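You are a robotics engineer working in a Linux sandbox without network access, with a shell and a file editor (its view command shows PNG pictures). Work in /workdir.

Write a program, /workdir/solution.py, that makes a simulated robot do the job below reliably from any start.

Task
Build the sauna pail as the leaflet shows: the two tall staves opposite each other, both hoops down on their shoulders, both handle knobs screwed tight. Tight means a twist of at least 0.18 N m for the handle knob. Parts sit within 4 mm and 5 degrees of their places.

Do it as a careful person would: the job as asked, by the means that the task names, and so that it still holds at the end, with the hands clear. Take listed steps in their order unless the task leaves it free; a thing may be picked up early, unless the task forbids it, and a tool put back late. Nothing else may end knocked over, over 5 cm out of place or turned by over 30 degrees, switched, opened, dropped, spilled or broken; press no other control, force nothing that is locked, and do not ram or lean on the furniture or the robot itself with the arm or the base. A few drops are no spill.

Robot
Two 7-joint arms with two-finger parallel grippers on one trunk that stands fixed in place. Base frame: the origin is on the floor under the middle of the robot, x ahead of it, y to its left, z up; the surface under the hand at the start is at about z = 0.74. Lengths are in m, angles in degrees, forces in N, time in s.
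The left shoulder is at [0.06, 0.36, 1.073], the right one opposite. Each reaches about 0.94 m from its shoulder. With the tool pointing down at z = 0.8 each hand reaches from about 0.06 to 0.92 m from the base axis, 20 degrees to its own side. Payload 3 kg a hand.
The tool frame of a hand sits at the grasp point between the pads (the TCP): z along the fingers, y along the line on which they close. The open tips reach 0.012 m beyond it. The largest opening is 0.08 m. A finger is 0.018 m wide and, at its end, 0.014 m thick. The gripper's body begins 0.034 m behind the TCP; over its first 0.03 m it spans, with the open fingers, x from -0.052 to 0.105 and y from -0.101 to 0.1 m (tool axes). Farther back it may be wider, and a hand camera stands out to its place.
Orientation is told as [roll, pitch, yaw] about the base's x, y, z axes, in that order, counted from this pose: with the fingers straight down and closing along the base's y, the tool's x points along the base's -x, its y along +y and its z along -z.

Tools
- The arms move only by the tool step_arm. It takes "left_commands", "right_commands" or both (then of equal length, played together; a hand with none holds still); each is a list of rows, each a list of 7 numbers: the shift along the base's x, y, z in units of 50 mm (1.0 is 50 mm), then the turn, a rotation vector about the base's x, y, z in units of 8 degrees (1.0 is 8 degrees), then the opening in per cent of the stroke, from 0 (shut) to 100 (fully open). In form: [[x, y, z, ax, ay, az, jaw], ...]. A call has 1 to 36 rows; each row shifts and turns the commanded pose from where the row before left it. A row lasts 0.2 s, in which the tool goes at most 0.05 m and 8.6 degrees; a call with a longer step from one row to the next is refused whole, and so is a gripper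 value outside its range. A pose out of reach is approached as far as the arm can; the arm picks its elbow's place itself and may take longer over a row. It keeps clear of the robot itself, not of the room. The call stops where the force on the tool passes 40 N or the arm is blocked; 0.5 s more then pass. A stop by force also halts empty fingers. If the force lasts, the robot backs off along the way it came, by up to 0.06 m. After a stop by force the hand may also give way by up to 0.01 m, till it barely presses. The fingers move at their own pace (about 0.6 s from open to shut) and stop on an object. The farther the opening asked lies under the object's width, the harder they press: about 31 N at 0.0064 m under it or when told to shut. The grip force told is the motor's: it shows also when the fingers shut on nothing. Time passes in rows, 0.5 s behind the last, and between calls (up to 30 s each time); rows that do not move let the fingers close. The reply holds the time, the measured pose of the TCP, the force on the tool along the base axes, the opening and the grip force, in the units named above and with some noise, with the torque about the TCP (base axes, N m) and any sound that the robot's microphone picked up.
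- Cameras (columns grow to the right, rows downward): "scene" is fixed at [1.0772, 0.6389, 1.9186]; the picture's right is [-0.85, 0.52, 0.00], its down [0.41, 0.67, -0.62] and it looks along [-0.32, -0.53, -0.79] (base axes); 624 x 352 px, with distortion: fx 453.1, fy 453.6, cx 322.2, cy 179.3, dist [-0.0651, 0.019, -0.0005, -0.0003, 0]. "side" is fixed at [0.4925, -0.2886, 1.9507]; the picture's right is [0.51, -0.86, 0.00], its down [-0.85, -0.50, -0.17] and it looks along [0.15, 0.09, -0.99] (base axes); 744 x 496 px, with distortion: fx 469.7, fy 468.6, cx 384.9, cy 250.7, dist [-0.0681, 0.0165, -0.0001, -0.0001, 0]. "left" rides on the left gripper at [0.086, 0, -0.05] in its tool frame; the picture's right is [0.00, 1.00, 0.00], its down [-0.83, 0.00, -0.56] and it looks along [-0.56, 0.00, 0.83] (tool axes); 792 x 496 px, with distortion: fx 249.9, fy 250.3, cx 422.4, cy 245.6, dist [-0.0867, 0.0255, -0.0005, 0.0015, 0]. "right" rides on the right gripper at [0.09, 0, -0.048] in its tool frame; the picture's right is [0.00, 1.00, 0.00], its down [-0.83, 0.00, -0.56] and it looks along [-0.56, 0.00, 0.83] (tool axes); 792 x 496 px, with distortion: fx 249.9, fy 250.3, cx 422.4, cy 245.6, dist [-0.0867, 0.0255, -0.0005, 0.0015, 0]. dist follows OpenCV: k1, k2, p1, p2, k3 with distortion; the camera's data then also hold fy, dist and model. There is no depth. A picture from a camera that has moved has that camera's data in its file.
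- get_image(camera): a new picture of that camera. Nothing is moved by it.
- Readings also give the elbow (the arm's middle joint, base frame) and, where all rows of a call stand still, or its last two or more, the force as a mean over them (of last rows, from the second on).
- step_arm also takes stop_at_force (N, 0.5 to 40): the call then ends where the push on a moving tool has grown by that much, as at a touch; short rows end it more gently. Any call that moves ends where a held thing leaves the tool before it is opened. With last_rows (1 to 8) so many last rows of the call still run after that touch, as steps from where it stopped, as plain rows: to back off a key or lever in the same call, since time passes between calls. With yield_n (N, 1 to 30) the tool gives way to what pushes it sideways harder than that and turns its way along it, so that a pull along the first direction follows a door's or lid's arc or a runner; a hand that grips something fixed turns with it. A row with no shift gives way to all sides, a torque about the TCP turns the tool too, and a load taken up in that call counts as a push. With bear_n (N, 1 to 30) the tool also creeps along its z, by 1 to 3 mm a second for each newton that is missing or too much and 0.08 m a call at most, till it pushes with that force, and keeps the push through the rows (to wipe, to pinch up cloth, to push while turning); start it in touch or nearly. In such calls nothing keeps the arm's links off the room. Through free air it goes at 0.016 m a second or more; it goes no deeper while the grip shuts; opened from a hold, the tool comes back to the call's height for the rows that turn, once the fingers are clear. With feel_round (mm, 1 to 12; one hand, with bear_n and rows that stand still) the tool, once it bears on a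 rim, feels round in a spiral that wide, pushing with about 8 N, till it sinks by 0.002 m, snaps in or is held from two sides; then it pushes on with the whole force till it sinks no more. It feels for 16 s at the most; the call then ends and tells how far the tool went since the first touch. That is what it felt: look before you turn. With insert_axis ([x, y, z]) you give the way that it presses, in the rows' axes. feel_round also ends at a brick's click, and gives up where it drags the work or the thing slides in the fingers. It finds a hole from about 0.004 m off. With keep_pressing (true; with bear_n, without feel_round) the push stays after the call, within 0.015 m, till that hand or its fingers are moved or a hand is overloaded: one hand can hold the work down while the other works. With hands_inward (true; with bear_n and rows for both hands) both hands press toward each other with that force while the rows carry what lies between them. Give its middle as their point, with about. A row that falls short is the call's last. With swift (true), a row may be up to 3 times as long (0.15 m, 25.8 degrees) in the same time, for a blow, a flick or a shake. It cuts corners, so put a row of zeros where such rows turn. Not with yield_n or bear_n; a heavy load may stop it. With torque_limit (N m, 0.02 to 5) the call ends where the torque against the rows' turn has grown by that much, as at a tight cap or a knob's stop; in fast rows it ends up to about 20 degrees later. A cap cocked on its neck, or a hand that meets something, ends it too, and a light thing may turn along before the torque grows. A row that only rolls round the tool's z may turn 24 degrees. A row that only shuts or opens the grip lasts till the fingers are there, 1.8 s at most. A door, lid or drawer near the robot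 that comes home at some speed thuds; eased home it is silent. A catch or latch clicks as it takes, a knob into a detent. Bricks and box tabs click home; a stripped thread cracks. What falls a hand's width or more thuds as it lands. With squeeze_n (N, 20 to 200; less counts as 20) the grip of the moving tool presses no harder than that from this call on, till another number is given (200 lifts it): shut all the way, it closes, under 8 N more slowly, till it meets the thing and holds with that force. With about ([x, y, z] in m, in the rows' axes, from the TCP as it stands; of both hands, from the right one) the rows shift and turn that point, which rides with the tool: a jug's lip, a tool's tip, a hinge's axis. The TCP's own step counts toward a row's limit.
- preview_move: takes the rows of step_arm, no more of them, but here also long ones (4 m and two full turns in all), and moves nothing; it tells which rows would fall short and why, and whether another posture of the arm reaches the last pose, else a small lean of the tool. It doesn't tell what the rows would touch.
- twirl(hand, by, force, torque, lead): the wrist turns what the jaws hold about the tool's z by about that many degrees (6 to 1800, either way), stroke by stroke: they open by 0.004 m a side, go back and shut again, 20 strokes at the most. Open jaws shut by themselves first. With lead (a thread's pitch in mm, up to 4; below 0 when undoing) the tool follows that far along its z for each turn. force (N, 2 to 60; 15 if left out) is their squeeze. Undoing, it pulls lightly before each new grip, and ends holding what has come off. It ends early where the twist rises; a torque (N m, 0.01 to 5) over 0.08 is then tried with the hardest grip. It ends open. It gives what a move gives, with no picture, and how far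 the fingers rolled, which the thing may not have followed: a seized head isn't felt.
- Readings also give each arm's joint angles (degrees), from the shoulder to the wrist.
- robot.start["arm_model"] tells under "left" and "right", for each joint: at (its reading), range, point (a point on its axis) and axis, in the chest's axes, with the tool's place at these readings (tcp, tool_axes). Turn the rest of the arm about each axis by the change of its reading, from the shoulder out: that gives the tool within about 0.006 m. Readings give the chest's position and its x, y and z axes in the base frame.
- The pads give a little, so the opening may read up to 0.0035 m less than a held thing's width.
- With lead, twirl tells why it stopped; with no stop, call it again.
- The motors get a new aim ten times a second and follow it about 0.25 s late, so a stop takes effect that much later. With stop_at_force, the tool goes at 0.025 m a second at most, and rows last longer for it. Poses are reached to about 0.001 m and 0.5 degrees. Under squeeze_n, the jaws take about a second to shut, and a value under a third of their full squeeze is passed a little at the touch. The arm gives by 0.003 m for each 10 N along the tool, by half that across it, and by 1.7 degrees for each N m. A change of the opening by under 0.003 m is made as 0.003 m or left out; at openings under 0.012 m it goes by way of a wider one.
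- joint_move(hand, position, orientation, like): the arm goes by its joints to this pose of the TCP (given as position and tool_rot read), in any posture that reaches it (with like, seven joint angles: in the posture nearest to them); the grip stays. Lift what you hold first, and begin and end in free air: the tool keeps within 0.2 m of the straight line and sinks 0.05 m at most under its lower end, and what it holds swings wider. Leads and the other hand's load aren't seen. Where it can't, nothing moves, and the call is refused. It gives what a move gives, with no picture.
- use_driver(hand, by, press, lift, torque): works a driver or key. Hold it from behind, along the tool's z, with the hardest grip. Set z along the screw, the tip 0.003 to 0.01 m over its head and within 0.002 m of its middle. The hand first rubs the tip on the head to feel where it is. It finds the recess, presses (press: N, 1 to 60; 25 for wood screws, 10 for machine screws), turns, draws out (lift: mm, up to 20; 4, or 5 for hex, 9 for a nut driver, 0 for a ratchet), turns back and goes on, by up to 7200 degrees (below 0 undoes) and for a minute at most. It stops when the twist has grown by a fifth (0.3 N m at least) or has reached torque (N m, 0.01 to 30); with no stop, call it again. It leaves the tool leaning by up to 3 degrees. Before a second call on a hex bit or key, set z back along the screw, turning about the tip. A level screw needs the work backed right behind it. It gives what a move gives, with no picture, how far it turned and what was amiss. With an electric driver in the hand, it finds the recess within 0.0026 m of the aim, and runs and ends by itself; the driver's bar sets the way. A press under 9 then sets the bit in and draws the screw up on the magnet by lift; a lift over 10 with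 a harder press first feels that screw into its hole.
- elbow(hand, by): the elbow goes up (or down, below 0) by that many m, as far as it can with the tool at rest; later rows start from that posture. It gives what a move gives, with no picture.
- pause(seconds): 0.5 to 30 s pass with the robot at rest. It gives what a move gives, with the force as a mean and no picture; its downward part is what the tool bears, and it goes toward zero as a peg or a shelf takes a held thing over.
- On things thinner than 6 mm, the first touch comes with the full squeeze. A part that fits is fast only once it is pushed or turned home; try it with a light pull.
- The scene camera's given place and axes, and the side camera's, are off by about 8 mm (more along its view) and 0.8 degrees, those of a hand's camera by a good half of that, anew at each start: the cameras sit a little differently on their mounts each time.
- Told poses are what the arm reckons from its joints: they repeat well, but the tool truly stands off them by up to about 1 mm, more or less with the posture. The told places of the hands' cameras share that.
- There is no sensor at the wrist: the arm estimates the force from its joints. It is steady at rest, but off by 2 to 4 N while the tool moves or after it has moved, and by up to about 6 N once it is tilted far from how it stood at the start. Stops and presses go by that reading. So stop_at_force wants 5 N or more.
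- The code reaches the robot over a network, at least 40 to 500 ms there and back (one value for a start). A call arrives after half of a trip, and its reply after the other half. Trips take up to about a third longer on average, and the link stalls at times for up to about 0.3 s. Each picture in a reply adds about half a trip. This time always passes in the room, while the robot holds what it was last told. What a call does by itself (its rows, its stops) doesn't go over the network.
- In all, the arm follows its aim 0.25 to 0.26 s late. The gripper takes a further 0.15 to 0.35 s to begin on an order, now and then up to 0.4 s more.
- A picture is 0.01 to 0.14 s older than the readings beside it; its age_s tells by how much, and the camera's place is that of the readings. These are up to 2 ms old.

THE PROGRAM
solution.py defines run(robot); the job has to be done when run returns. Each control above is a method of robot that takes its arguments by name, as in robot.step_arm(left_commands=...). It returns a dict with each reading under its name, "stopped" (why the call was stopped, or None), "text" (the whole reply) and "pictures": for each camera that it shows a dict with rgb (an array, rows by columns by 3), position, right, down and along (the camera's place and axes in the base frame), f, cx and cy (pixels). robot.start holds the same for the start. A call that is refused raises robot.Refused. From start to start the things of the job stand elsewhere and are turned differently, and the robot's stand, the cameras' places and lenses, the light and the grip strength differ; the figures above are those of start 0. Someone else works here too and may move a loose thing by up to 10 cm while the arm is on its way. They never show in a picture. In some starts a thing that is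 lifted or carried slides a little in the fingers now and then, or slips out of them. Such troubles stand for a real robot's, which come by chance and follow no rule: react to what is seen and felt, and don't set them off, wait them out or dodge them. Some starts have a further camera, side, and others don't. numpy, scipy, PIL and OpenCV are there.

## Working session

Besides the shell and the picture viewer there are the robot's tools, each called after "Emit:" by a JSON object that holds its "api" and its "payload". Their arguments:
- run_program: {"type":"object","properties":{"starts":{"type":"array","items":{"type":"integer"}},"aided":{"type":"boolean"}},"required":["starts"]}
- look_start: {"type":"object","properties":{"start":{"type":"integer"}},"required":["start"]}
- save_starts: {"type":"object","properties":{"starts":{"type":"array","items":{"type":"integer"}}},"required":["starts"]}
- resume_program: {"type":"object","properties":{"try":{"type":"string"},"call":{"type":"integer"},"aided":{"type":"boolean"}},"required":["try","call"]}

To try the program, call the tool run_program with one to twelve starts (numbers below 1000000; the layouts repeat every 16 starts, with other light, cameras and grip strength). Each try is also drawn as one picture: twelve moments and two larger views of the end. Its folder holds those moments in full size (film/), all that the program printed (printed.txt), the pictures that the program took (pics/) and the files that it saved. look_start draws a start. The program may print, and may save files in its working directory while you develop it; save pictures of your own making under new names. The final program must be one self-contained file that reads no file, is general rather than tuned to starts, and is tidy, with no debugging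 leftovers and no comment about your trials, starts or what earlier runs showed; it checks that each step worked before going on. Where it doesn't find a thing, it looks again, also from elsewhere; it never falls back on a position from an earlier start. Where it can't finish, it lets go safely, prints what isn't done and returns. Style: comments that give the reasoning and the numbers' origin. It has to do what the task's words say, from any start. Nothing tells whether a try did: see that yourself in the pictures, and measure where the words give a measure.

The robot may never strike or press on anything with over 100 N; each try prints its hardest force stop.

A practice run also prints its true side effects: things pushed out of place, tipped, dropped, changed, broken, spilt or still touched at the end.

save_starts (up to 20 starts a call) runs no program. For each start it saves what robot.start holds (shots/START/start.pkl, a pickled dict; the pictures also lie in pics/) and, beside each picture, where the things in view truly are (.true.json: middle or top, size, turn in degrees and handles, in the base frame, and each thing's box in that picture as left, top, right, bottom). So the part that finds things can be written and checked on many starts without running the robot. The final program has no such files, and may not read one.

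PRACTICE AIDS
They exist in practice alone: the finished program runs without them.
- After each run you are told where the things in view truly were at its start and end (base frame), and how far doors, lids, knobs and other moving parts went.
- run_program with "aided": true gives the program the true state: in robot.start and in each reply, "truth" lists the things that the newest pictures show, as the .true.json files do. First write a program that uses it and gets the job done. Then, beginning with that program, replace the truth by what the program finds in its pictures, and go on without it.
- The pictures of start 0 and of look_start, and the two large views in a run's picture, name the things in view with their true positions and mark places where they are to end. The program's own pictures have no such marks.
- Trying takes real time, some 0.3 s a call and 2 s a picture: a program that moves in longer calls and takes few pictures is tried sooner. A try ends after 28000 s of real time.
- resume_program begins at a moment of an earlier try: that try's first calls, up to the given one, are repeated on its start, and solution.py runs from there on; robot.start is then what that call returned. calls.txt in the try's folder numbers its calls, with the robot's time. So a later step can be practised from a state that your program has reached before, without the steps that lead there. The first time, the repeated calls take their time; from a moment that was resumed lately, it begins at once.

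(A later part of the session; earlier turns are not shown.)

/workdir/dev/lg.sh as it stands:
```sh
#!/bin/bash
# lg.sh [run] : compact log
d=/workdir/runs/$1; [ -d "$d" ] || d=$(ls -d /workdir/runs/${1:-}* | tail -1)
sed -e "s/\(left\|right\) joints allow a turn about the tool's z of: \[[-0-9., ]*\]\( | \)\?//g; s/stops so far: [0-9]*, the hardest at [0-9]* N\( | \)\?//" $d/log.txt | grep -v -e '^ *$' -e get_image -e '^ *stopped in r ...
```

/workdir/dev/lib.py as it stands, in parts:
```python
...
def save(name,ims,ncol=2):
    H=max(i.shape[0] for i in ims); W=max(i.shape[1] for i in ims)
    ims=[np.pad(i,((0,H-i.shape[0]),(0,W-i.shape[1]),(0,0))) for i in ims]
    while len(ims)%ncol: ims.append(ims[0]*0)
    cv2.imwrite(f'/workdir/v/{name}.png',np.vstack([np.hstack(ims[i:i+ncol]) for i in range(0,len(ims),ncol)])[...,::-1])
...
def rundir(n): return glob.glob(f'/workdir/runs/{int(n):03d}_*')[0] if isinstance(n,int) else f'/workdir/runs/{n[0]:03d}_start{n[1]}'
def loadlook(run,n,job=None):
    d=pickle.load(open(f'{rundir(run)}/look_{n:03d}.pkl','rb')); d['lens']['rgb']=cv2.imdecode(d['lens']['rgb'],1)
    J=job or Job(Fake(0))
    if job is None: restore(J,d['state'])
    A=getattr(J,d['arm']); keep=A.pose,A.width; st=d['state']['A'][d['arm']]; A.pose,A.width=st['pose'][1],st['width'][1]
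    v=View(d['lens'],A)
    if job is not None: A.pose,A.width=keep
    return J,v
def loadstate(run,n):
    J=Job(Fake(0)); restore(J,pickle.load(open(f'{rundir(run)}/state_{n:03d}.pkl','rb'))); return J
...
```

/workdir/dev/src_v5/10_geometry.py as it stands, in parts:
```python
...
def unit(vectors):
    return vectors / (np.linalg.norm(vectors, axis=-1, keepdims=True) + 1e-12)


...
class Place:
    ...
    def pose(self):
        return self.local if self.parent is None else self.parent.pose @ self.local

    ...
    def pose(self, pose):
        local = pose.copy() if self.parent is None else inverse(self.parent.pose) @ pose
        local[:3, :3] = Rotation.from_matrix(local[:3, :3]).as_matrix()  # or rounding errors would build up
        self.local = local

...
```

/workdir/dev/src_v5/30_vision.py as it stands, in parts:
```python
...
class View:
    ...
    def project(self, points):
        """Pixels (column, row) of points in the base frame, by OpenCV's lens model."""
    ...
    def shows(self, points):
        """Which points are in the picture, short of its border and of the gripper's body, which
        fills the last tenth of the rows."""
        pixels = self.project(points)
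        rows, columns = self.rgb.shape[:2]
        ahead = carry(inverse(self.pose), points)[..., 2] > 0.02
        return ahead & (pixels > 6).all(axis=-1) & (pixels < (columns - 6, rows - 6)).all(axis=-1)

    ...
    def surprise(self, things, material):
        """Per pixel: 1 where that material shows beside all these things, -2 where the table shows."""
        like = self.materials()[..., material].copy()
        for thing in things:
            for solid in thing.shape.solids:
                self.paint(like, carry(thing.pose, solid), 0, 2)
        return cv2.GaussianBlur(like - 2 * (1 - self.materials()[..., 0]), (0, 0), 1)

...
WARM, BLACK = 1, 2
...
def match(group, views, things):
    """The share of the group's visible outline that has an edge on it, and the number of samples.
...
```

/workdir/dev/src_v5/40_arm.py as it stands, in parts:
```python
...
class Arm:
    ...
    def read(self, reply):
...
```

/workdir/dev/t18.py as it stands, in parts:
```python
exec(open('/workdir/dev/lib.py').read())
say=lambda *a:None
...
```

Emit:
{"api": "run_program", "payload": {"starts": [16,17,18,19,20,21,22,23,24,25,28,29], "aided": true}}

```text
start 16: the program ran to its end; ended at 444 s after 150 calls; force stops 0; side effects: none; picture: runs/038_start16/film.png
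truly, at the start (base frame, m): pail bottom middle [0.74, -0.179, 0.754], turned -86.0 degrees; tall handle stave middle [0.648, 0.231, 0.866], turned 85.0 degrees; short stave middle [0.557, -0.026, 0.819], turned 85.0 degrees; short stave middle [0.562, 0.026, 0.819], turned 85.0 degrees; short stave middle [0.567, 0.079, 0.819], turned 85.0 degrees; short stave middle [0.572, 0.132, 0.819], turned 85.0 degrees; short stave middle [0.577, 0.185, 0.819], turned 85.0 degrees; tall handle stave middle [0.643, 0.179, 0.866], turned 85.0 degrees; short stave middle [0.582, 0.238, 0.819], turned 85.0 degrees; short stave middle [0.623, -0.032, 0.819], turned 85.0 degrees; short stave middle [0.628, 0.02, 0.819], turned 85.0 degrees; short stave middle [0.633, 0.073, 0.819], turned 85.0 degrees; short stave middle [0.638, 0.126, 0.819], turned 85.0 degrees; wide hoop middle [0.805, 0.056, 0.752], turned -87.0 degrees; narrow hoop middle [0.819, -0.457, 0.747], turned -91.0 degrees; pail liner middle [0.632, -0.594, 0.809], turned -89.0 degrees
truly, at the end (base frame, m): pail bottom middle [0.717, -0.203, 0.754], turned -86.0 degrees; tall handle stave middle [0.647, -0.25, 0.867], turned 123.0 degrees; short stave middle [0.728, -0.079, 0.748], turned -93.0 degrees; short stave middle [0.562, 0.026, 0.819], turned 85.0 degrees; short stave middle [0.764, -0.272, 0.82], turned -146.0 degrees; short stave middle [0.723, -0.287, 0.82], turned -176.0 degrees; short stave middle [0.577, 0.185, 0.819], turned 85.0 degrees; tall handle stave middle [0.787, -0.157, 0.867], turned -57.0 degrees; short stave middle [0.582, 0.238, 0.819], turned 85.0 degrees; short stave middle [0.623, -0.032, 0.819], turned 85.0 degrees; short stave middle [0.68, -0.278, 0.82], turned 153.0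 degrees; short stave middle [0.633, 0.073, 0.819], turned 85.0 degrees; short stave middle [0.638, 0.126, 0.819], turned 85.0 degrees; wide hoop middle [0.805, 0.056, 0.752], turned -87.0 degrees; narrow hoop middle [0.819, -0.457, 0.747], turned -91.0 degrees; pail liner middle [0.632, -0.594, 0.809], turned -89.0 degrees
calls 150 clock 443.2 cpu 81

start 17: the program ran to its end; ended at 228 s after 91 calls; force stops 0; side effects: none; picture: runs/038_start17/film.png
truly, at the start (base frame, m): pail bottom middle [0.726, -0.207, 0.754], turned -79.0 degrees; tall handle stave middle [0.619, 0.243, 0.866], turned 93.0 degrees; short stave middle [0.569, -0.026, 0.819], turned 93.0 degrees; short stave middle [0.566, 0.027, 0.819], turned 93.0 degrees; short stave middle [0.562, 0.08, 0.819], turned 93.0 degrees; short stave middle [0.559, 0.133, 0.819], turned 93.0 degrees; short stave middle [0.556, 0.186, 0.819], turned 93.0 degrees; tall handle stave middle [0.622, 0.19, 0.866], turned 93.0 degrees; short stave middle [0.553, 0.239, 0.819], turned 93.0 degrees; short stave middle [0.635, -0.022, 0.819], turned 93.0 degrees; short stave middle [0.631, 0.031, 0.819], turned 93.0 degrees; short stave middle [0.628, 0.084, 0.819], turned 93.0 degrees; short stave middle [0.625, 0.137, 0.819], turned 93.0 degrees; wide hoop middle [0.866, 0.105, 0.752], turned -55.0 degrees; narrow hoop middle [0.81, -0.45, 0.747], turned -90.0 degrees; pail liner middle [0.631, -0.617, 0.809], turned -85.0 degrees
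truly, at the end (base frame, m): pail bottom middle [0.726, -0.207, 0.754], turned -79.0 degrees; tall handle stave middle [0.809, 0.274, 0.75], turned 151.0 degrees; short stave middle [0.569, -0.026, 0.819], turned 93.0 degrees; short stave middle [0.566, 0.027, 0.819], turned 93.0 degrees; short stave middle [0.562, 0.08, 0.819], turned 93.0 degrees; short stave middle [0.559, 0.133, 0.819], turned 93.0 degrees; short stave middle [0.556, 0.186, 0.819], turned 93.0 degrees; tall handle stave middle [0.79, -0.152, 0.867], turned -49.0 degrees; short stave middle [0.553, 0.239, 0.819], turned 93.0 degrees; short stave middle [0.635, -0.022, 0.819], turned 93.0 degrees; short stave middle [0.631, 0.031, 0.819], turned 93.0 degrees; short stave middle [0.628, 0.084, 0.819], turned 93.0 degrees; short stave middle [0.625, 0.137, 0.819], turned 93.0 degrees; wide hoop middle [0.866, 0.105, 0.752], turned -55.0 degrees; narrow hoop middle [0.81, -0.45, 0.747], turned -90.0 degrees; pail liner middle [0.631, -0.617, 0.809], turned -85.0 degrees
calls 91 clock 227.5 cpu 50

start 18: the program ran to its end; ended at 497 s after 191 calls; force stops 0; side effects: none; picture: runs/038_start18/film.png
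truly, at the start (base frame, m): pail bottom middle [0.735, -0.194, 0.754], turned -89.0 degrees; tall handle stave middle [0.66, 0.213, 0.866], turned 88.0 degrees; short stave middle [0.583, -0.049, 0.819], turned 88.0 degrees; short stave middle [0.586, 0.004, 0.819], turned 88.0 degrees; short stave middle [0.588, 0.057, 0.819], turned 88.0 degrees; short stave middle [0.59, 0.11, 0.819], turned 88.0 degrees; short stave middle [0.592, 0.163, 0.819], turned 88.0 degrees; tall handle stave middle [0.658, 0.16, 0.866], turned 88.0 degrees; short stave middle [0.594, 0.216, 0.819], turned 88.0 degrees; short stave middle [0.649, -0.051, 0.819], turned 88.0 degrees; short stave middle [0.652, 0.002, 0.819], turned 88.0 degrees; short stave middle [0.654, 0.054, 0.819], turned 88.0 degrees; short stave middle [0.656, 0.107, 0.819], turned 88.0 degrees; wide hoop middle [0.809, 0.05, 0.752], turned -88.0 degrees; narrow hoop middle [0.82, -0.444, 0.747], turned -85.0 degrees; pail liner middle [0.616, -0.571, 0.809], turned -93.0 degrees
truly, at the end (base frame, m): pail bottom middle [0.712, -0.193, 0.754], turned -88.0 degrees; tall handle stave middle [0.64, -0.237, 0.867], turned 122.0 degrees; short stave middle [0.584, -0.049, 0.819], turned 88.0 degrees; short stave middle [0.672, -0.267, 0.82], turned 151.0 degrees; short stave middle [0.786, -0.234, 0.82], turned -119.0 degrees; short stave middle [0.59, 0.11, 0.819], turned 88.0 degrees; short stave middle [0.795, 0.028, 0.748], turned -113.0 degrees; tall handle stave middle [0.783, -0.15, 0.867], turned -58.0 degrees; short stave middle [0.594, 0.216, 0.819], turned 88.0 degrees; short stave middle [0.796, -0.191, 0.82], turned -88.0 degrees; short stave middle [0.652, 0.002, 0.819], turned 88.0 degrees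; short stave middle [0.755, -0.265, 0.82], turned -148.0 degrees; short stave middle [0.714, -0.277, 0.82], turned -178.0 degrees; wide hoop middle [0.809, 0.049, 0.752], turned -88.0 degrees; narrow hoop middle [0.82, -0.444, 0.747], turned -85.0 degrees; pail liner middle [0.616, -0.571, 0.809], turned -93.0 degrees
calls 191 clock 497.0 cpu 98

start 19: the program ran to its end; ended at 404 s after 144 calls; force stops 1, the hardest at 50 N; side effects: none; picture: runs/038_start19/film.png
truly, at the start (base frame, m): pail bottom middle [0.736, -0.2, 0.754], turned -91.0 degrees; tall handle stave middle [0.637, 0.224, 0.866], turned 86.0 degrees; short stave middle [0.554, -0.036, 0.819], turned 86.0 degrees; short stave middle [0.558, 0.017, 0.819], turned 86.0 degrees; short stave middle [0.561, 0.07, 0.819], turned 86.0 degrees; short stave middle [0.564, 0.123, 0.819], turned 86.0 degrees; short stave middle [0.568, 0.175, 0.819], turned 86.0 degrees; tall handle stave middle [0.633, 0.171, 0.866], turned 86.0 degrees; short stave middle [0.571, 0.228, 0.819], turned 86.0 degrees; short stave middle [0.62, -0.04, 0.819], turned 86.0 degrees; short stave middle [0.623, 0.013, 0.819], turned 86.0 degrees; short stave middle [0.627, 0.065, 0.819], turned 86.0 degrees; short stave middle [0.63, 0.118, 0.819], turned 86.0 degrees; wide hoop middle [0.858, 0.074, 0.752], turned -58.0 degrees; narrow hoop middle [0.81, -0.431, 0.747], turned -91.0 degrees; pail liner middle [0.62, -0.566, 0.809], turned -83.0 degrees
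truly, at the end (base frame, m): pail bottom middle [0.712, -0.199, 0.754], turned -90.0 degrees; tall handle stave middle [0.639, -0.241, 0.867], turned 120.0 degrees; short stave middle [0.692, -0.176, 0.778], turned -151.0 degrees; short stave middle [0.558, 0.017, 0.819], turned 86.0 degrees; short stave middle [0.754, -0.273, 0.82], turned -150.0 degrees; short stave middle [0.711, -0.284, 0.82], turned -180.0 degrees; short stave middle [0.568, 0.175, 0.819], turned 86.0 degrees; tall handle stave middle [0.785, -0.158, 0.867], turned -60.0 degrees; short stave middle [0.571, 0.228, 0.819], turned 86.0 degrees; short stave middle [0.785, -0.242, 0.82], turned -121.0 degrees; short stave middle [0.669, -0.272, 0.82], turned 149.0 degrees; short stave middle [0.627, 0.065, 0.819], turned 86.0 degrees; short stave middle [0.63, 0.118, 0.819], turned 86.0 degrees; wide hoop middle [0.858, 0.074, 0.752], turned -58.0 degrees; narrow hoop middle [0.81, -0.431, 0.747], turned -91.0 degrees; pail liner middle [0.618, -0.564, 0.809], turned -82.0 degrees
34 the first knob is not where it was
144 the right arm was stopped: stopped in row 20 (right hand): the force on the tool passed its limit at 50 N (the readings are from after the stop); the commanded pose is now the measured one
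EXC Trouble('the right arm was stopped: stopped in row 20 (right hand): the force on the tool passed its limit at 50 N (the readings are from after the stop); the commanded pose is now the measured one') move:843 < travel:993 < pick:1143 < MAIN:1928
calls 144 clock 404.3 cpu 88

start 20: the program ran to its end; ended at 455 s after 163 calls; force stops 0; side effects: pail stave0 on the floor; picture: runs/038_start20/film.png
truly, at the start (base frame, m): pail bottom middle [0.782, -0.21, 0.754], turned -74.0 degrees; tall handle stave middle [0.664, 0.232, 0.866], turned 89.0 degrees; short stave middle [0.595, -0.032, 0.819], turned 89.0 degrees; short stave middle [0.596, 0.021, 0.819], turned 89.0 degrees; short stave middle [0.596, 0.074, 0.819], turned 89.0 degrees; short stave middle [0.597, 0.127, 0.819], turned 89.0 degrees; short stave middle [0.598, 0.18, 0.819], turned 89.0 degrees; tall handle stave middle [0.664, 0.179, 0.866], turned 89.0 degrees; short stave middle [0.598, 0.233, 0.819], turned 89.0 degrees; short stave middle [0.661, -0.033, 0.819], turned 89.0 degrees; short stave middle [0.662, 0.02, 0.819], turned 89.0 degrees; short stave middle [0.662, 0.073, 0.819], turned 89.0 degrees; short stave middle [0.663, 0.126, 0.819], turned 89.0 degrees; wide hoop middle [0.808, 0.085, 0.752], turned -95.0 degrees; narrow hoop middle [0.825, -0.454, 0.747], turned -91.0 degrees; pail liner middle [0.619, -0.554, 0.809], turned -85.0 degrees
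truly, at the end (base frame, m): pail bottom middle [0.721, -0.222, 0.754], turned -74.0 degrees; tall handle stave middle [0.663, -0.283, 0.867], turned 137.0 degrees; short stave middle [0.736, -0.183, 0.01], turned -71.0 degrees; short stave middle [0.741, -0.14, 0.82], turned -15.0 degrees; short stave middle [0.639, -0.203, 0.82], turned 76.0 degrees; short stave middle [0.66, -0.164, 0.82], turned 46.0 degrees; short stave middle [0.697, -0.141, 0.82], turned 16.0 degrees; tall handle stave middle [0.779, -0.161, 0.867], turned -44.0 degrees; short stave middle [0.598, 0.233, 0.819], turned 89.0 degrees; short stave middle [0.661, -0.033, 0.819], turned 89.0 degrees; short stave middle [0.662, 0.02, 0.819], turned 89.0 degrees; short stave middle [0.662, 0.073, 0.819], turned 89.0 degrees; short stave middle [0.663, 0.126, 0.819], turned 89.0 degrees; wide hoop middle [0.808, 0.085, 0.752], turned -95.0 degrees; narrow hoop middle [0.825, -0.454, 0.747], turned -91.0 degrees; pail liner middle [0.619, -0.554, 0.809], turned -85.0 degrees
calls 163 clock 454.9 cpu 88

start 21: the program ran to its end; ended at 296 s after 113 calls; force stops 0; side effects: pail liner is still touched; picture: runs/038_start21/film.png
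truly, at the start (base frame, m): pail bottom middle [0.776, -0.219, 0.754], turned -87.0 degrees; tall handle stave middle [0.659, 0.258, 0.866], turned 84.0 degrees; short stave middle [0.566, 0.001, 0.819], turned 84.0 degrees; short stave middle [0.571, 0.054, 0.819], turned 84.0 degrees; short stave middle [0.577, 0.107, 0.819], turned 84.0 degrees; short stave middle [0.582, 0.159, 0.819], turned 84.0 degrees; short stave middle [0.588, 0.212, 0.819], turned 84.0 degrees; tall handle stave middle [0.654, 0.205, 0.866], turned 84.0 degrees; short stave middle [0.594, 0.265, 0.819], turned 84.0 degrees; short stave middle [0.631, -0.006, 0.819], turned 84.0 degrees; short stave middle [0.637, 0.047, 0.819], turned 84.0 degrees; short stave middle [0.642, 0.1, 0.819], turned 84.0 degrees; short stave middle [0.648, 0.152, 0.819], turned 84.0 degrees; wide hoop middle [0.853, 0.038, 0.752], turned -92.0 degrees; narrow hoop middle [0.817, -0.461, 0.747], turned -89.0 degrees; pail liner middle [0.634, -0.552, 0.809], turned -92.0 degrees
truly, at the end (base frame, m): pail bottom middle [0.719, -0.219, 0.754], turned -85.0 degrees; tall handle stave middle [0.651, -0.267, 0.867], turned 125.0 degrees; short stave middle [0.566, 0.001, 0.819], turned 84.0 degrees; short stave middle [0.571, 0.054, 0.819], turned 84.0 degrees; short stave middle [0.577, 0.107, 0.819], turned 84.0 degrees; short stave middle [0.582, 0.159, 0.819], turned 84.0 degrees; short stave middle [0.691, -0.078, 0.766], turned 19.0 degrees; tall handle stave middle [0.788, -0.171, 0.867], turned -56.0 degrees; short stave middle [0.594, 0.265, 0.819], turned 84.0 degrees; short stave middle [0.631, -0.006, 0.819], turned 84.0 degrees; short stave middle [0.755, -0.143, 0.82], turned -26.0 degrees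; short stave middle [0.642, 0.1, 0.819], turned 84.0 degrees; short stave middle [0.648, 0.152, 0.819], turned 84.0 degrees; wide hoop middle [0.853, 0.038, 0.752], turned -92.0 degrees; narrow hoop middle [0.817, -0.461, 0.747], turned -89.0 degrees; pail liner middle [0.64, -0.55, 0.814], turned -91.0 degrees
113 the right arm fell short
EXC Trouble('the right arm fell short') move:847 < travel:993 < pick:1143 < MAIN:1928
calls 113 clock 295.9 cpu 63

start 22: the program ran to its end; ended at 573 s after 190 calls; force stops 0; side effects: pail stave5 on the floor; pail knob1 on the floor; picture: runs/038_start22/film.png
truly, at the start (base frame, m): pail bottom middle [0.73, -0.187, 0.754], turned -97.0 degrees; tall handle stave middle [0.638, 0.249, 0.866], turned 94.0 degrees; short stave middle [0.592, -0.02, 0.819], turned 94.0 degrees; short stave middle [0.588, 0.033, 0.819], turned 94.0 degrees; short stave middle [0.584, 0.086, 0.819], turned 94.0 degrees; short stave middle [0.58, 0.139, 0.819], turned 94.0 degrees; short stave middle [0.576, 0.191, 0.819], turned 94.0 degrees; tall handle stave middle [0.642, 0.196, 0.866], turned 94.0 degrees; short stave middle [0.572, 0.244, 0.819], turned 94.0 degrees; short stave middle [0.658, -0.015, 0.819], turned 94.0 degrees; short stave middle [0.654, 0.038, 0.819], turned 94.0 degrees; short stave middle [0.65, 0.091, 0.819], turned 94.0 degrees; short stave middle [0.646, 0.144, 0.819], turned 94.0 degrees; wide hoop middle [0.898, 0.095, 0.752], turned -84.0 degrees; narrow hoop middle [0.81, -0.466, 0.747], turned -90.0 degrees; pail liner middle [0.627, -0.584, 0.809], turned -85.0 degrees
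truly, at the end (base frame, m): pail bottom middle [0.713, -0.188, 0.754], turned -97.0 degrees; tall handle stave middle [0.635, -0.221, 0.867], turned 113.0 degrees; short stave middle [0.592, -0.02, 0.819], turned 94.0 degrees; short stave middle [0.662, -0.255, 0.82], turned 142.0 degrees; short stave middle [0.745, -0.266, 0.82], turned -157.0 degrees; short stave middle [0.58, 0.139, 0.819], turned 94.0 degrees; short stave middle [0.763, -0.121, 0.82], turned -37.0 degrees; tall handle stave middle [0.79, -0.156, 0.867], turned -67.0 degrees; short stave middle [0.408, 0.086, 0.01], turned 63.0 degrees; short stave middle [0.796, -0.199, 0.82], turned -96.0 degrees; short stave middle [0.654, 0.038, 0.819], turned 94.0 degrees; short stave middle [0.779, -0.24, 0.82], turned -127.0 degrees; short stave middle [0.701, -0.271, 0.82], turned 173.0 degrees; wide hoop middle [0.898, 0.095, 0.752], turned -84.0 degrees; narrow hoop middle [0.81, -0.466, 0.747], turned -90.0 degrees; pail liner middle [0.627, -0.584, 0.809], turned -85.0 degrees
calls 190 clock 572.0 cpu 98

start 23: the program ran to its end; ended at 325 s after 124 calls; force stops 0; side effects: pail knob0 on the floor; picture: runs/038_start23/film.png
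truly, at the start (base frame, m): pail bottom middle [0.775, -0.187, 0.754], turned -76.0 degrees; tall handle stave middle [0.656, 0.252, 0.866], turned 86.0 degrees; short stave middle [0.574, -0.009, 0.819], turned 86.0 degrees; short stave middle [0.577, 0.044, 0.819], turned 86.0 degrees; short stave middle [0.58, 0.097, 0.819], turned 86.0 degrees; short stave middle [0.584, 0.15, 0.819], turned 86.0 degrees; short stave middle [0.587, 0.203, 0.819], turned 86.0 degrees; tall handle stave middle [0.653, 0.199, 0.866], turned 86.0 degrees; short stave middle [0.59, 0.256, 0.819], turned 86.0 degrees; short stave middle [0.64, -0.013, 0.819], turned 86.0 degrees; short stave middle [0.643, 0.04, 0.819], turned 86.0 degrees; short stave middle [0.646, 0.093, 0.819], turned 86.0 degrees; short stave middle [0.65, 0.146, 0.819], turned 86.0 degrees; wide hoop middle [0.853, 0.084, 0.752], turned -106.0 degrees; narrow hoop middle [0.816, -0.454, 0.747], turned -100.0 degrees; pail liner middle [0.613, -0.55, 0.809], turned -86.0 degrees
truly, at the end (base frame, m): pail bottom middle [0.716, -0.186, 0.754], turned -75.0 degrees; tall handle stave middle [0.776, -0.127, 0.867], turned -46.0 degrees; short stave middle [0.574, -0.009, 0.819], turned 86.0 degrees; short stave middle [0.695, -0.267, 0.82], turned 164.0 degrees; short stave middle [0.58, 0.097, 0.819], turned 86.0 degrees; short stave middle [0.584, 0.15, 0.819], turned 86.0 degrees; short stave middle [0.745, -0.076, 0.772], turned -26.0 degrees; tall handle stave middle [0.657, -0.245, 0.867], turned 135.0 degrees; short stave middle [0.59, 0.256, 0.819], turned 86.0 degrees; short stave middle [0.639, -0.013, 0.819], turned 86.0 degrees; short stave middle [0.643, 0.04, 0.819], turned 86.0 degrees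; short stave middle [0.646, 0.093, 0.819], turned 86.0 degrees; short stave middle [0.65, 0.146, 0.819], turned 86.0 degrees; wide hoop middle [0.853, 0.084, 0.752], turned -106.0 degrees; narrow hoop middle [0.816, -0.454, 0.747], turned -100.0 degrees; pail liner middle [0.613, -0.55, 0.809], turned -86.0 degrees
calls 124 clock 324.8 cpu 71

start 24: the program ran to its end; ended at 308 s after 112 calls; force stops 0; side effects: none; picture: runs/038_start24/film.png
truly, at the start (base frame, m): pail bottom middle [0.779, -0.203, 0.754], turned -87.0 degrees; tall handle stave middle [0.624, 0.218, 0.866], turned 98.0 degrees; short stave middle [0.595, -0.054, 0.819], turned 98.0 degrees; short stave middle [0.588, -0.001, 0.819], turned 98.0 degrees; short stave middle [0.581, 0.051, 0.819], turned 98.0 degrees; short stave middle [0.573, 0.104, 0.819], turned 98.0 degrees; short stave middle [0.566, 0.156, 0.819], turned 98.0 degrees; tall handle stave middle [0.631, 0.165, 0.866], turned 98.0 degrees; short stave middle [0.559, 0.209, 0.819], turned 98.0 degrees; short stave middle [0.661, -0.045, 0.819], turned 98.0 degrees; short stave middle [0.653, 0.008, 0.819], turned 98.0 degrees; short stave middle [0.646, 0.06, 0.819], turned 98.0 degrees; short stave middle [0.639, 0.113, 0.819], turned 98.0 degrees; wide hoop middle [0.85, 0.069, 0.752], turned -52.0 degrees; narrow hoop middle [0.81, -0.45, 0.747], turned -90.0 degrees; pail liner middle [0.633, -0.607, 0.809], turned -95.0 degrees
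truly, at the end (base frame, m): pail bottom middle [0.726, -0.19, 0.754], turned -90.0 degrees; tall handle stave middle [0.653, -0.233, 0.867], turned 120.0 degrees; short stave middle [0.595, -0.054, 0.819], turned 98.0 degrees; short stave middle [0.671, -0.318, 0.748], turned 96.0 degrees; short stave middle [0.581, 0.051, 0.819], turned 98.0 degrees; short stave middle [0.573, 0.104, 0.819], turned 98.0 degrees; short stave middle [0.566, 0.156, 0.819], turned 98.0 degrees; tall handle stave middle [0.8, -0.149, 0.867], turned -60.0 degrees; short stave middle [0.559, 0.209, 0.819], turned 98.0 degrees; short stave middle [0.661, -0.045, 0.819], turned 98.0 degrees; short stave middle [0.653, 0.008, 0.819], turned 98.0 degrees; short stave middle [0.646, 0.06, 0.819], turned 98.0 degrees; short stave middle [0.639, 0.113, 0.819], turned 98.0 degrees; wide hoop middle [0.85, 0.069, 0.752], turned -52.0 degrees; narrow hoop middle [0.81, -0.45, 0.747], turned -90.0 degrees; pail liner middle [0.633, -0.607, 0.809], turned -95.0 degrees
32 the pail is not where it was
calls 112 clock 307.9 cpu 64

start 25: the program ran to its end; ended at 411 s after 160 calls; force stops 0; side effects: pail stave5 is still touched; picture: runs/038_start25/film.png
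truly, at the start (base frame, m): pail bottom middle [0.752, -0.202, 0.754], turned -99.0 degrees; tall handle stave middle [0.635, 0.24, 0.866], turned 89.0 degrees; short stave middle [0.563, -0.023, 0.819], turned 89.0 degrees; short stave middle [0.564, 0.03, 0.819], turned 89.0 degrees; short stave middle [0.565, 0.083, 0.819], turned 89.0 degrees; short stave middle [0.567, 0.136, 0.819], turned 89.0 degrees; short stave middle [0.568, 0.189, 0.819], turned 89.0 degrees; tall handle stave middle [0.634, 0.187, 0.866], turned 89.0 degrees; short stave middle [0.569, 0.242, 0.819], turned 89.0 degrees; short stave middle [0.629, -0.024, 0.819], turned 89.0 degrees; short stave middle [0.63, 0.029, 0.819], turned 89.0 degrees; short stave middle [0.631, 0.081, 0.819], turned 89.0 degrees; short stave middle [0.633, 0.134, 0.819], turned 89.0 degrees; wide hoop middle [0.803, 0.06, 0.752], turned -70.0 degrees; narrow hoop middle [0.81, -0.489, 0.747], turned -86.0 degrees; pail liner middle [0.61, -0.593, 0.809], turned -90.0 degrees
truly, at the end (base frame, m): pail bottom middle [0.721, -0.202, 0.754], turned -99.0 degrees; tall handle stave middle [0.799, -0.172, 0.867], turned -69.0 degrees; short stave middle [0.637, -0.189, 0.82], turned 82.0 degrees; short stave middle [0.773, -0.137, 0.82], turned -40.0 degrees; short stave middle [0.655, -0.149, 0.82], turned 51.0 degrees; short stave middle [0.69, -0.123, 0.82], turned 21.0 degrees; short stave middle [0.568, 0.189, 0.819], turned 89.0 degrees; tall handle stave middle [0.642, -0.232, 0.867], turned 111.0 degrees; short stave middle [0.652, -0.334, 0.749], turned 107.0 degrees; short stave middle [0.629, -0.025, 0.819], turned 89.0 degrees; short stave middle [0.63, 0.028, 0.819], turned 89.0 degrees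; short stave middle [0.632, 0.081, 0.819], turned 89.0 degrees; short stave middle [0.734, -0.119, 0.82], turned -9.0 degrees; wide hoop middle [0.803, 0.06, 0.752], turned -70.0 degrees; narrow hoop middle [0.81, -0.489, 0.747], turned -86.0 degrees; pail liner middle [0.61, -0.593, 0.809], turned -90.0 degrees
160 the right arm fell short
EXC Trouble('the right arm fell short') move:847 < go:850 < pick:1146 < MAIN:1928
calls 160 clock 411.4 cpu 89

start 28: the program ran to its end; ended at 474 s after 226 calls; force stops 0; side effects: none; picture: runs/038_start28/film.png
truly, at the start (base frame, m): pail bottom middle [0.776, -0.189, 0.754], turned -117.0 degrees; tall handle stave middle [0.639, 0.264, 0.866], turned 92.0 degrees; short stave middle [0.583, -0.003, 0.819], turned 92.0 degrees; short stave middle [0.581, 0.05, 0.819], turned 92.0 degrees; short stave middle [0.579, 0.103, 0.819], turned 92.0 degrees; short stave middle [0.577, 0.156, 0.819], turned 92.0 degrees; short stave middle [0.575, 0.209, 0.819], turned 92.0 degrees; tall handle stave middle [0.641, 0.211, 0.866], turned 92.0 degrees; short stave middle [0.573, 0.262, 0.819], turned 92.0 degrees; short stave middle [0.649, -0.001, 0.819], turned 92.0 degrees; short stave middle [0.647, 0.052, 0.819], turned 92.0 degrees; short stave middle [0.645, 0.105, 0.819], turned 92.0 degrees; short stave middle [0.643, 0.158, 0.819], turned 92.0 degrees; wide hoop middle [0.819, 0.128, 0.752], turned -88.0 degrees; narrow hoop middle [0.812, -0.49, 0.747], turned -92.0 degrees; pail liner middle [0.618, -0.604, 0.809], turned -86.0 degrees
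truly, at the end (base frame, m): pail bottom middle [0.713, -0.201, 0.754], turned -117.0 degrees; tall handle stave middle [0.643, -0.247, 0.867], turned 124.0 degrees; short stave middle [0.583, -0.003, 0.819], turned 92.0 degrees; short stave middle [0.752, -0.127, 0.82], turned -28.0 degrees; short stave middle [0.579, 0.103, 0.819], turned 92.0 degrees; short stave middle [0.64, -0.114, 0.761], turned -50.0 degrees; short stave middle [0.709, -0.118, 0.82], turned 5.0 degrees; tall handle stave middle [0.784, -0.156, 0.867], turned -57.0 degrees; short stave middle [0.573, 0.262, 0.819], turned 92.0 degrees; short stave middle [0.649, -0.001, 0.819], turned 92.0 degrees; short stave middle [0.647, 0.052, 0.819], turned 92.0 degrees; short stave middle [0.645, 0.105, 0.819], turned 92.0 degrees; short stave middle [0.643, 0.158, 0.819], turned 92.0 degrees; wide hoop middle [0.819, 0.128, 0.752], turned -88.0 degrees; narrow hoop middle [0.812, -0.49, 0.747], turned -92.0 degrees; pail liner middle [0.618, -0.604, 0.809], turned -86.0 degrees
102 the tall stave is caught
calls 226 clock 474.0 cpu 107

start 29: the program ran to its end; ended at 564 s after 223 calls; force stops 0; side effects: none; picture: runs/038_start29/film.png
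truly, at the start (base frame, m): pail bottom middle [0.76, -0.196, 0.754], turned -71.0 degrees; tall handle stave middle [0.623, 0.256, 0.866], turned 92.0 degrees; short stave middle [0.564, -0.011, 0.819], turned 92.0 degrees; short stave middle [0.562, 0.042, 0.819], turned 92.0 degrees; short stave middle [0.561, 0.095, 0.819], turned 92.0 degrees; short stave middle [0.559, 0.148, 0.819], turned 92.0 degrees; short stave middle [0.558, 0.201, 0.819], turned 92.0 degrees; tall handle stave middle [0.624, 0.203, 0.866], turned 92.0 degrees; short stave middle [0.557, 0.254, 0.819], turned 92.0 degrees; short stave middle [0.63, -0.009, 0.819], turned 92.0 degrees; short stave middle [0.628, 0.044, 0.819], turned 92.0 degrees; short stave middle [0.627, 0.097, 0.819], turned 92.0 degrees; short stave middle [0.625, 0.15, 0.819], turned 92.0 degrees; wide hoop middle [0.89, 0.091, 0.752], turned -115.0 degrees; narrow hoop middle [0.827, -0.497, 0.747], turned -92.0 degrees; pail liner middle [0.627, -0.589, 0.809], turned -83.0 degrees
truly, at the end (base frame, m): pail bottom middle [0.71, -0.195, 0.754], turned -72.0 degrees; tall handle stave middle [0.766, -0.132, 0.867], turned -42.0 degrees; short stave middle [0.63, -0.221, 0.82], turned 109.0 degrees; short stave middle [0.727, -0.112, 0.82], turned -13.0 degrees; short stave middle [0.628, -0.177, 0.82], turned 78.0 degrees; short stave middle [0.648, -0.14, 0.82], turned 49.0 degrees; short stave middle [0.558, 0.201, 0.819], turned 92.0 degrees; tall handle stave middle [0.654, -0.257, 0.867], turned 138.0 degrees; short stave middle [0.694, -0.278, 0.82], turned 168.0 degrees; short stave middle [0.63, -0.009, 0.819], turned 91.0 degrees; short stave middle [0.628, 0.044, 0.819], turned 91.0 degrees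; short stave middle [0.684, -0.115, 0.82], turned 19.0 degrees; short stave middle [0.713, -0.195, 0.776], turned 170.0 degrees; wide hoop middle [0.89, 0.091, 0.752], turned -115.0 degrees; narrow hoop middle [0.827, -0.497, 0.747], turned -92.0 degrees; pail liner middle [0.627, -0.589, 0.809], turned -83.0 degrees
calls 223 clock 563.9 cpu 99
```

```bash
cd /workdir; cat > dev/drops.py <<'E'
import re
def drops(run,k):
    """[(name, state call, [look numbers])]"""
    out=[]; cur=None
    for l in open(rundir((run,k))+'/log.txt'):
        if 'DROPPED' in l: cur=[l.split()[2]+' '+l.split()[3],None,[]]
        elif cur and 'STATE' in l and 'dropped' in l: cur[1]=int(l.split()[2])
        elif cur and re.match(r'#\d+ get_image',l): cur[2].append(int(l[1:].split()[0]))
        elif 'VIEWS DONE' in l: out.append(cur); cur=None
    return out
TRUE={16:(.728,-.079,.748),17:(.809,.274,.75),18:(.795,.028,.748),19:(.692,-.176,.778),21:(.691,-.078,.766),23:(.745,-.076,.772),24:(.671,-.318,.748),25:(.652,-.334,.749),28:(.64,-.114,.761),29:(.713,-.195,.776)}
E
cat > dev/t19.py <<'E'
exec(open('/workdir/dev/lib.py').read()); exec(open('/workdir/dev/drops.py').read())
ims=[]
for k,p in TRUE.items():
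    d=drops(38,k)[0]; vs=[loadlook((38,k),n)[1] for n in d[2]]; p=np.array(p)
    vs=[v for v in vs if v.shows(p[None])[0]]
    vs.sort(key=lambda v:-unit(v.pose[:3,3]-p)[2])
    for v in vs[:2]:
        u=v.project(p[None])[0].astype(int); h=100; im=np.pad(v.lens['rgb'],((h,h),(h,h),(0,0)))
        im=cv2.resize(im[u[1]:u[1]+2*h,u[0]:u[0]+2*h][::-1,::-1],None,fx=1.7,fy=1.7,interpolation=cv2.INTER_CUBIC); cv2.putText(im,str(k),(5,20),0,.6,(255,255,0),2); ims.append(im)
save('a',ims,5)
E
python dev/t19.py; dev/lg.sh 038_start28 | grep -B45 "TROUBLE the tall" | grep -e excess -e follow -e PICK | tail -20 | cut -c1-160
```

```text
 > follow tall stave ok 0.87 n=40 7.3 in hand [-20. 0.7 -15.3] [-3.9 -0.5 -3.]
 > follow tall stave ok 0.88 n=40 7.0 in hand [-20.1 0.8 -15.] [-3.9 -0.6 -3.1]
 > excess tall stave 17.7 of -3 [1. 1.8 17.6] [0.1 -0.3 -0.8]
 > follow tall stave ok 0.87 n=40 6.6 in hand [-19.9 0.8 -14.8] [-4. -0.5 -3.]
 > follow tall stave ok 0.88 n=40 7.9 in hand [-20. 0.7 -15.5] [-4.2 -0.3 -3.3]
 > excess tall stave 17.7 of -3 [-0.4 -2.6 17.6] [-0.3 0.1 0.2]
 > follow tall stave ok 0.84 n=38 7.6 in hand [-20.2 0.8 -15.4] [-4.1 -0.4 -3.2]
 > follow tall stave ok 0.89 n=40 6.7 in hand [-19.9 0.8 -15.5] [-4.2 -0.3 -3.4]
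 > excess tall stave 17.8 of -3 [4. -0.3 17.7] [0. -0.4 -0.3]
 > follow tall stave ok 0.86 n=38 6.7 in hand [-20. 0.8 -14.9] [-4.3 -0.5 -3.3]
 > follow tall stave ok 0.92 n=40 7.6 in hand [-20.3 0.9 -15.3] [-4.3 -0.6 -3.5]
 > excess tall stave 17.4 of -3 [-3. -0.7 17.3] [-0. 0.1 0.1]
 > follow tall stave ok 0.87 n=39 7.5 in hand [-20.2 0.8 -15.3] [-4.4 -0.4 -3.3]
 > follow tall stave ok 0.87 n=41 7.1 in hand [-20.3 0.9 -15.1] [-4.6 -0.5 -3.7]
 > excess tall stave 17.5 of -3 [-0.4 4.9 17.3] [0.3 -0.1 -0.3]
 > follow tall stave ok 0.85 n=40 7.0 in hand [-20.3 0.8 -15.3] [-4.5 -0.5 -3.5]
 > follow tall stave ok 0.88 n=39 7.7 SLID in hand [-19.3 0.7 -15.6] [-6.5 -2.1 -4.7]
 > excess tall stave 18.4 of -3 [-1. 3.7 17.7] [1.8 0.3 -2.4]
 > follow tall stave ok 0.88 n=35 7.9 in hand [-19.4 0.7 -15.7] [-7.3 -2.2 -5.3]
```

View /workdir/v/a.png

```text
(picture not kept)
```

```bash
cd /workdir; cat >> dev/drops.py <<'E'
def case(run,k,i=0):
    d=drops(run,k)[i]; J=loadstate((run,k),d[1]); t=J.right.lost
    vs=[loadlook((run,k),n,J)[1] for n in d[2]]
    if i: J.things.remove(next(s for s in J.staves if s.parent is None))
    return J,t,vs
E
cat > dev/t20.py <<'E'
exec(open('/workdir/dev/lib.py').read()); exec(open('/workdir/dev/drops.py').read())
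say=lambda *a:None
ims=[]
for k in (21,19):
    J,t,vs=case(38,k); others=[x for x in J.things if x is not t]
    for v in vs[:6]:
        s=v.surprise(others,WARM); im=v.lens['rgb'].astype(float)*0.6
        im[...,0]+=150*np.clip(s,0,1); im[...,1]+=100*(np.abs(s)<0.3)
        ims.append(cv2.resize(np.clip(im,0,255).astype(np.uint8)[::-1,::-1],None,fx=.66,fy=.66))
save('a',ims,3)
E
python dev/t20.py
```

```text
(no output)
```

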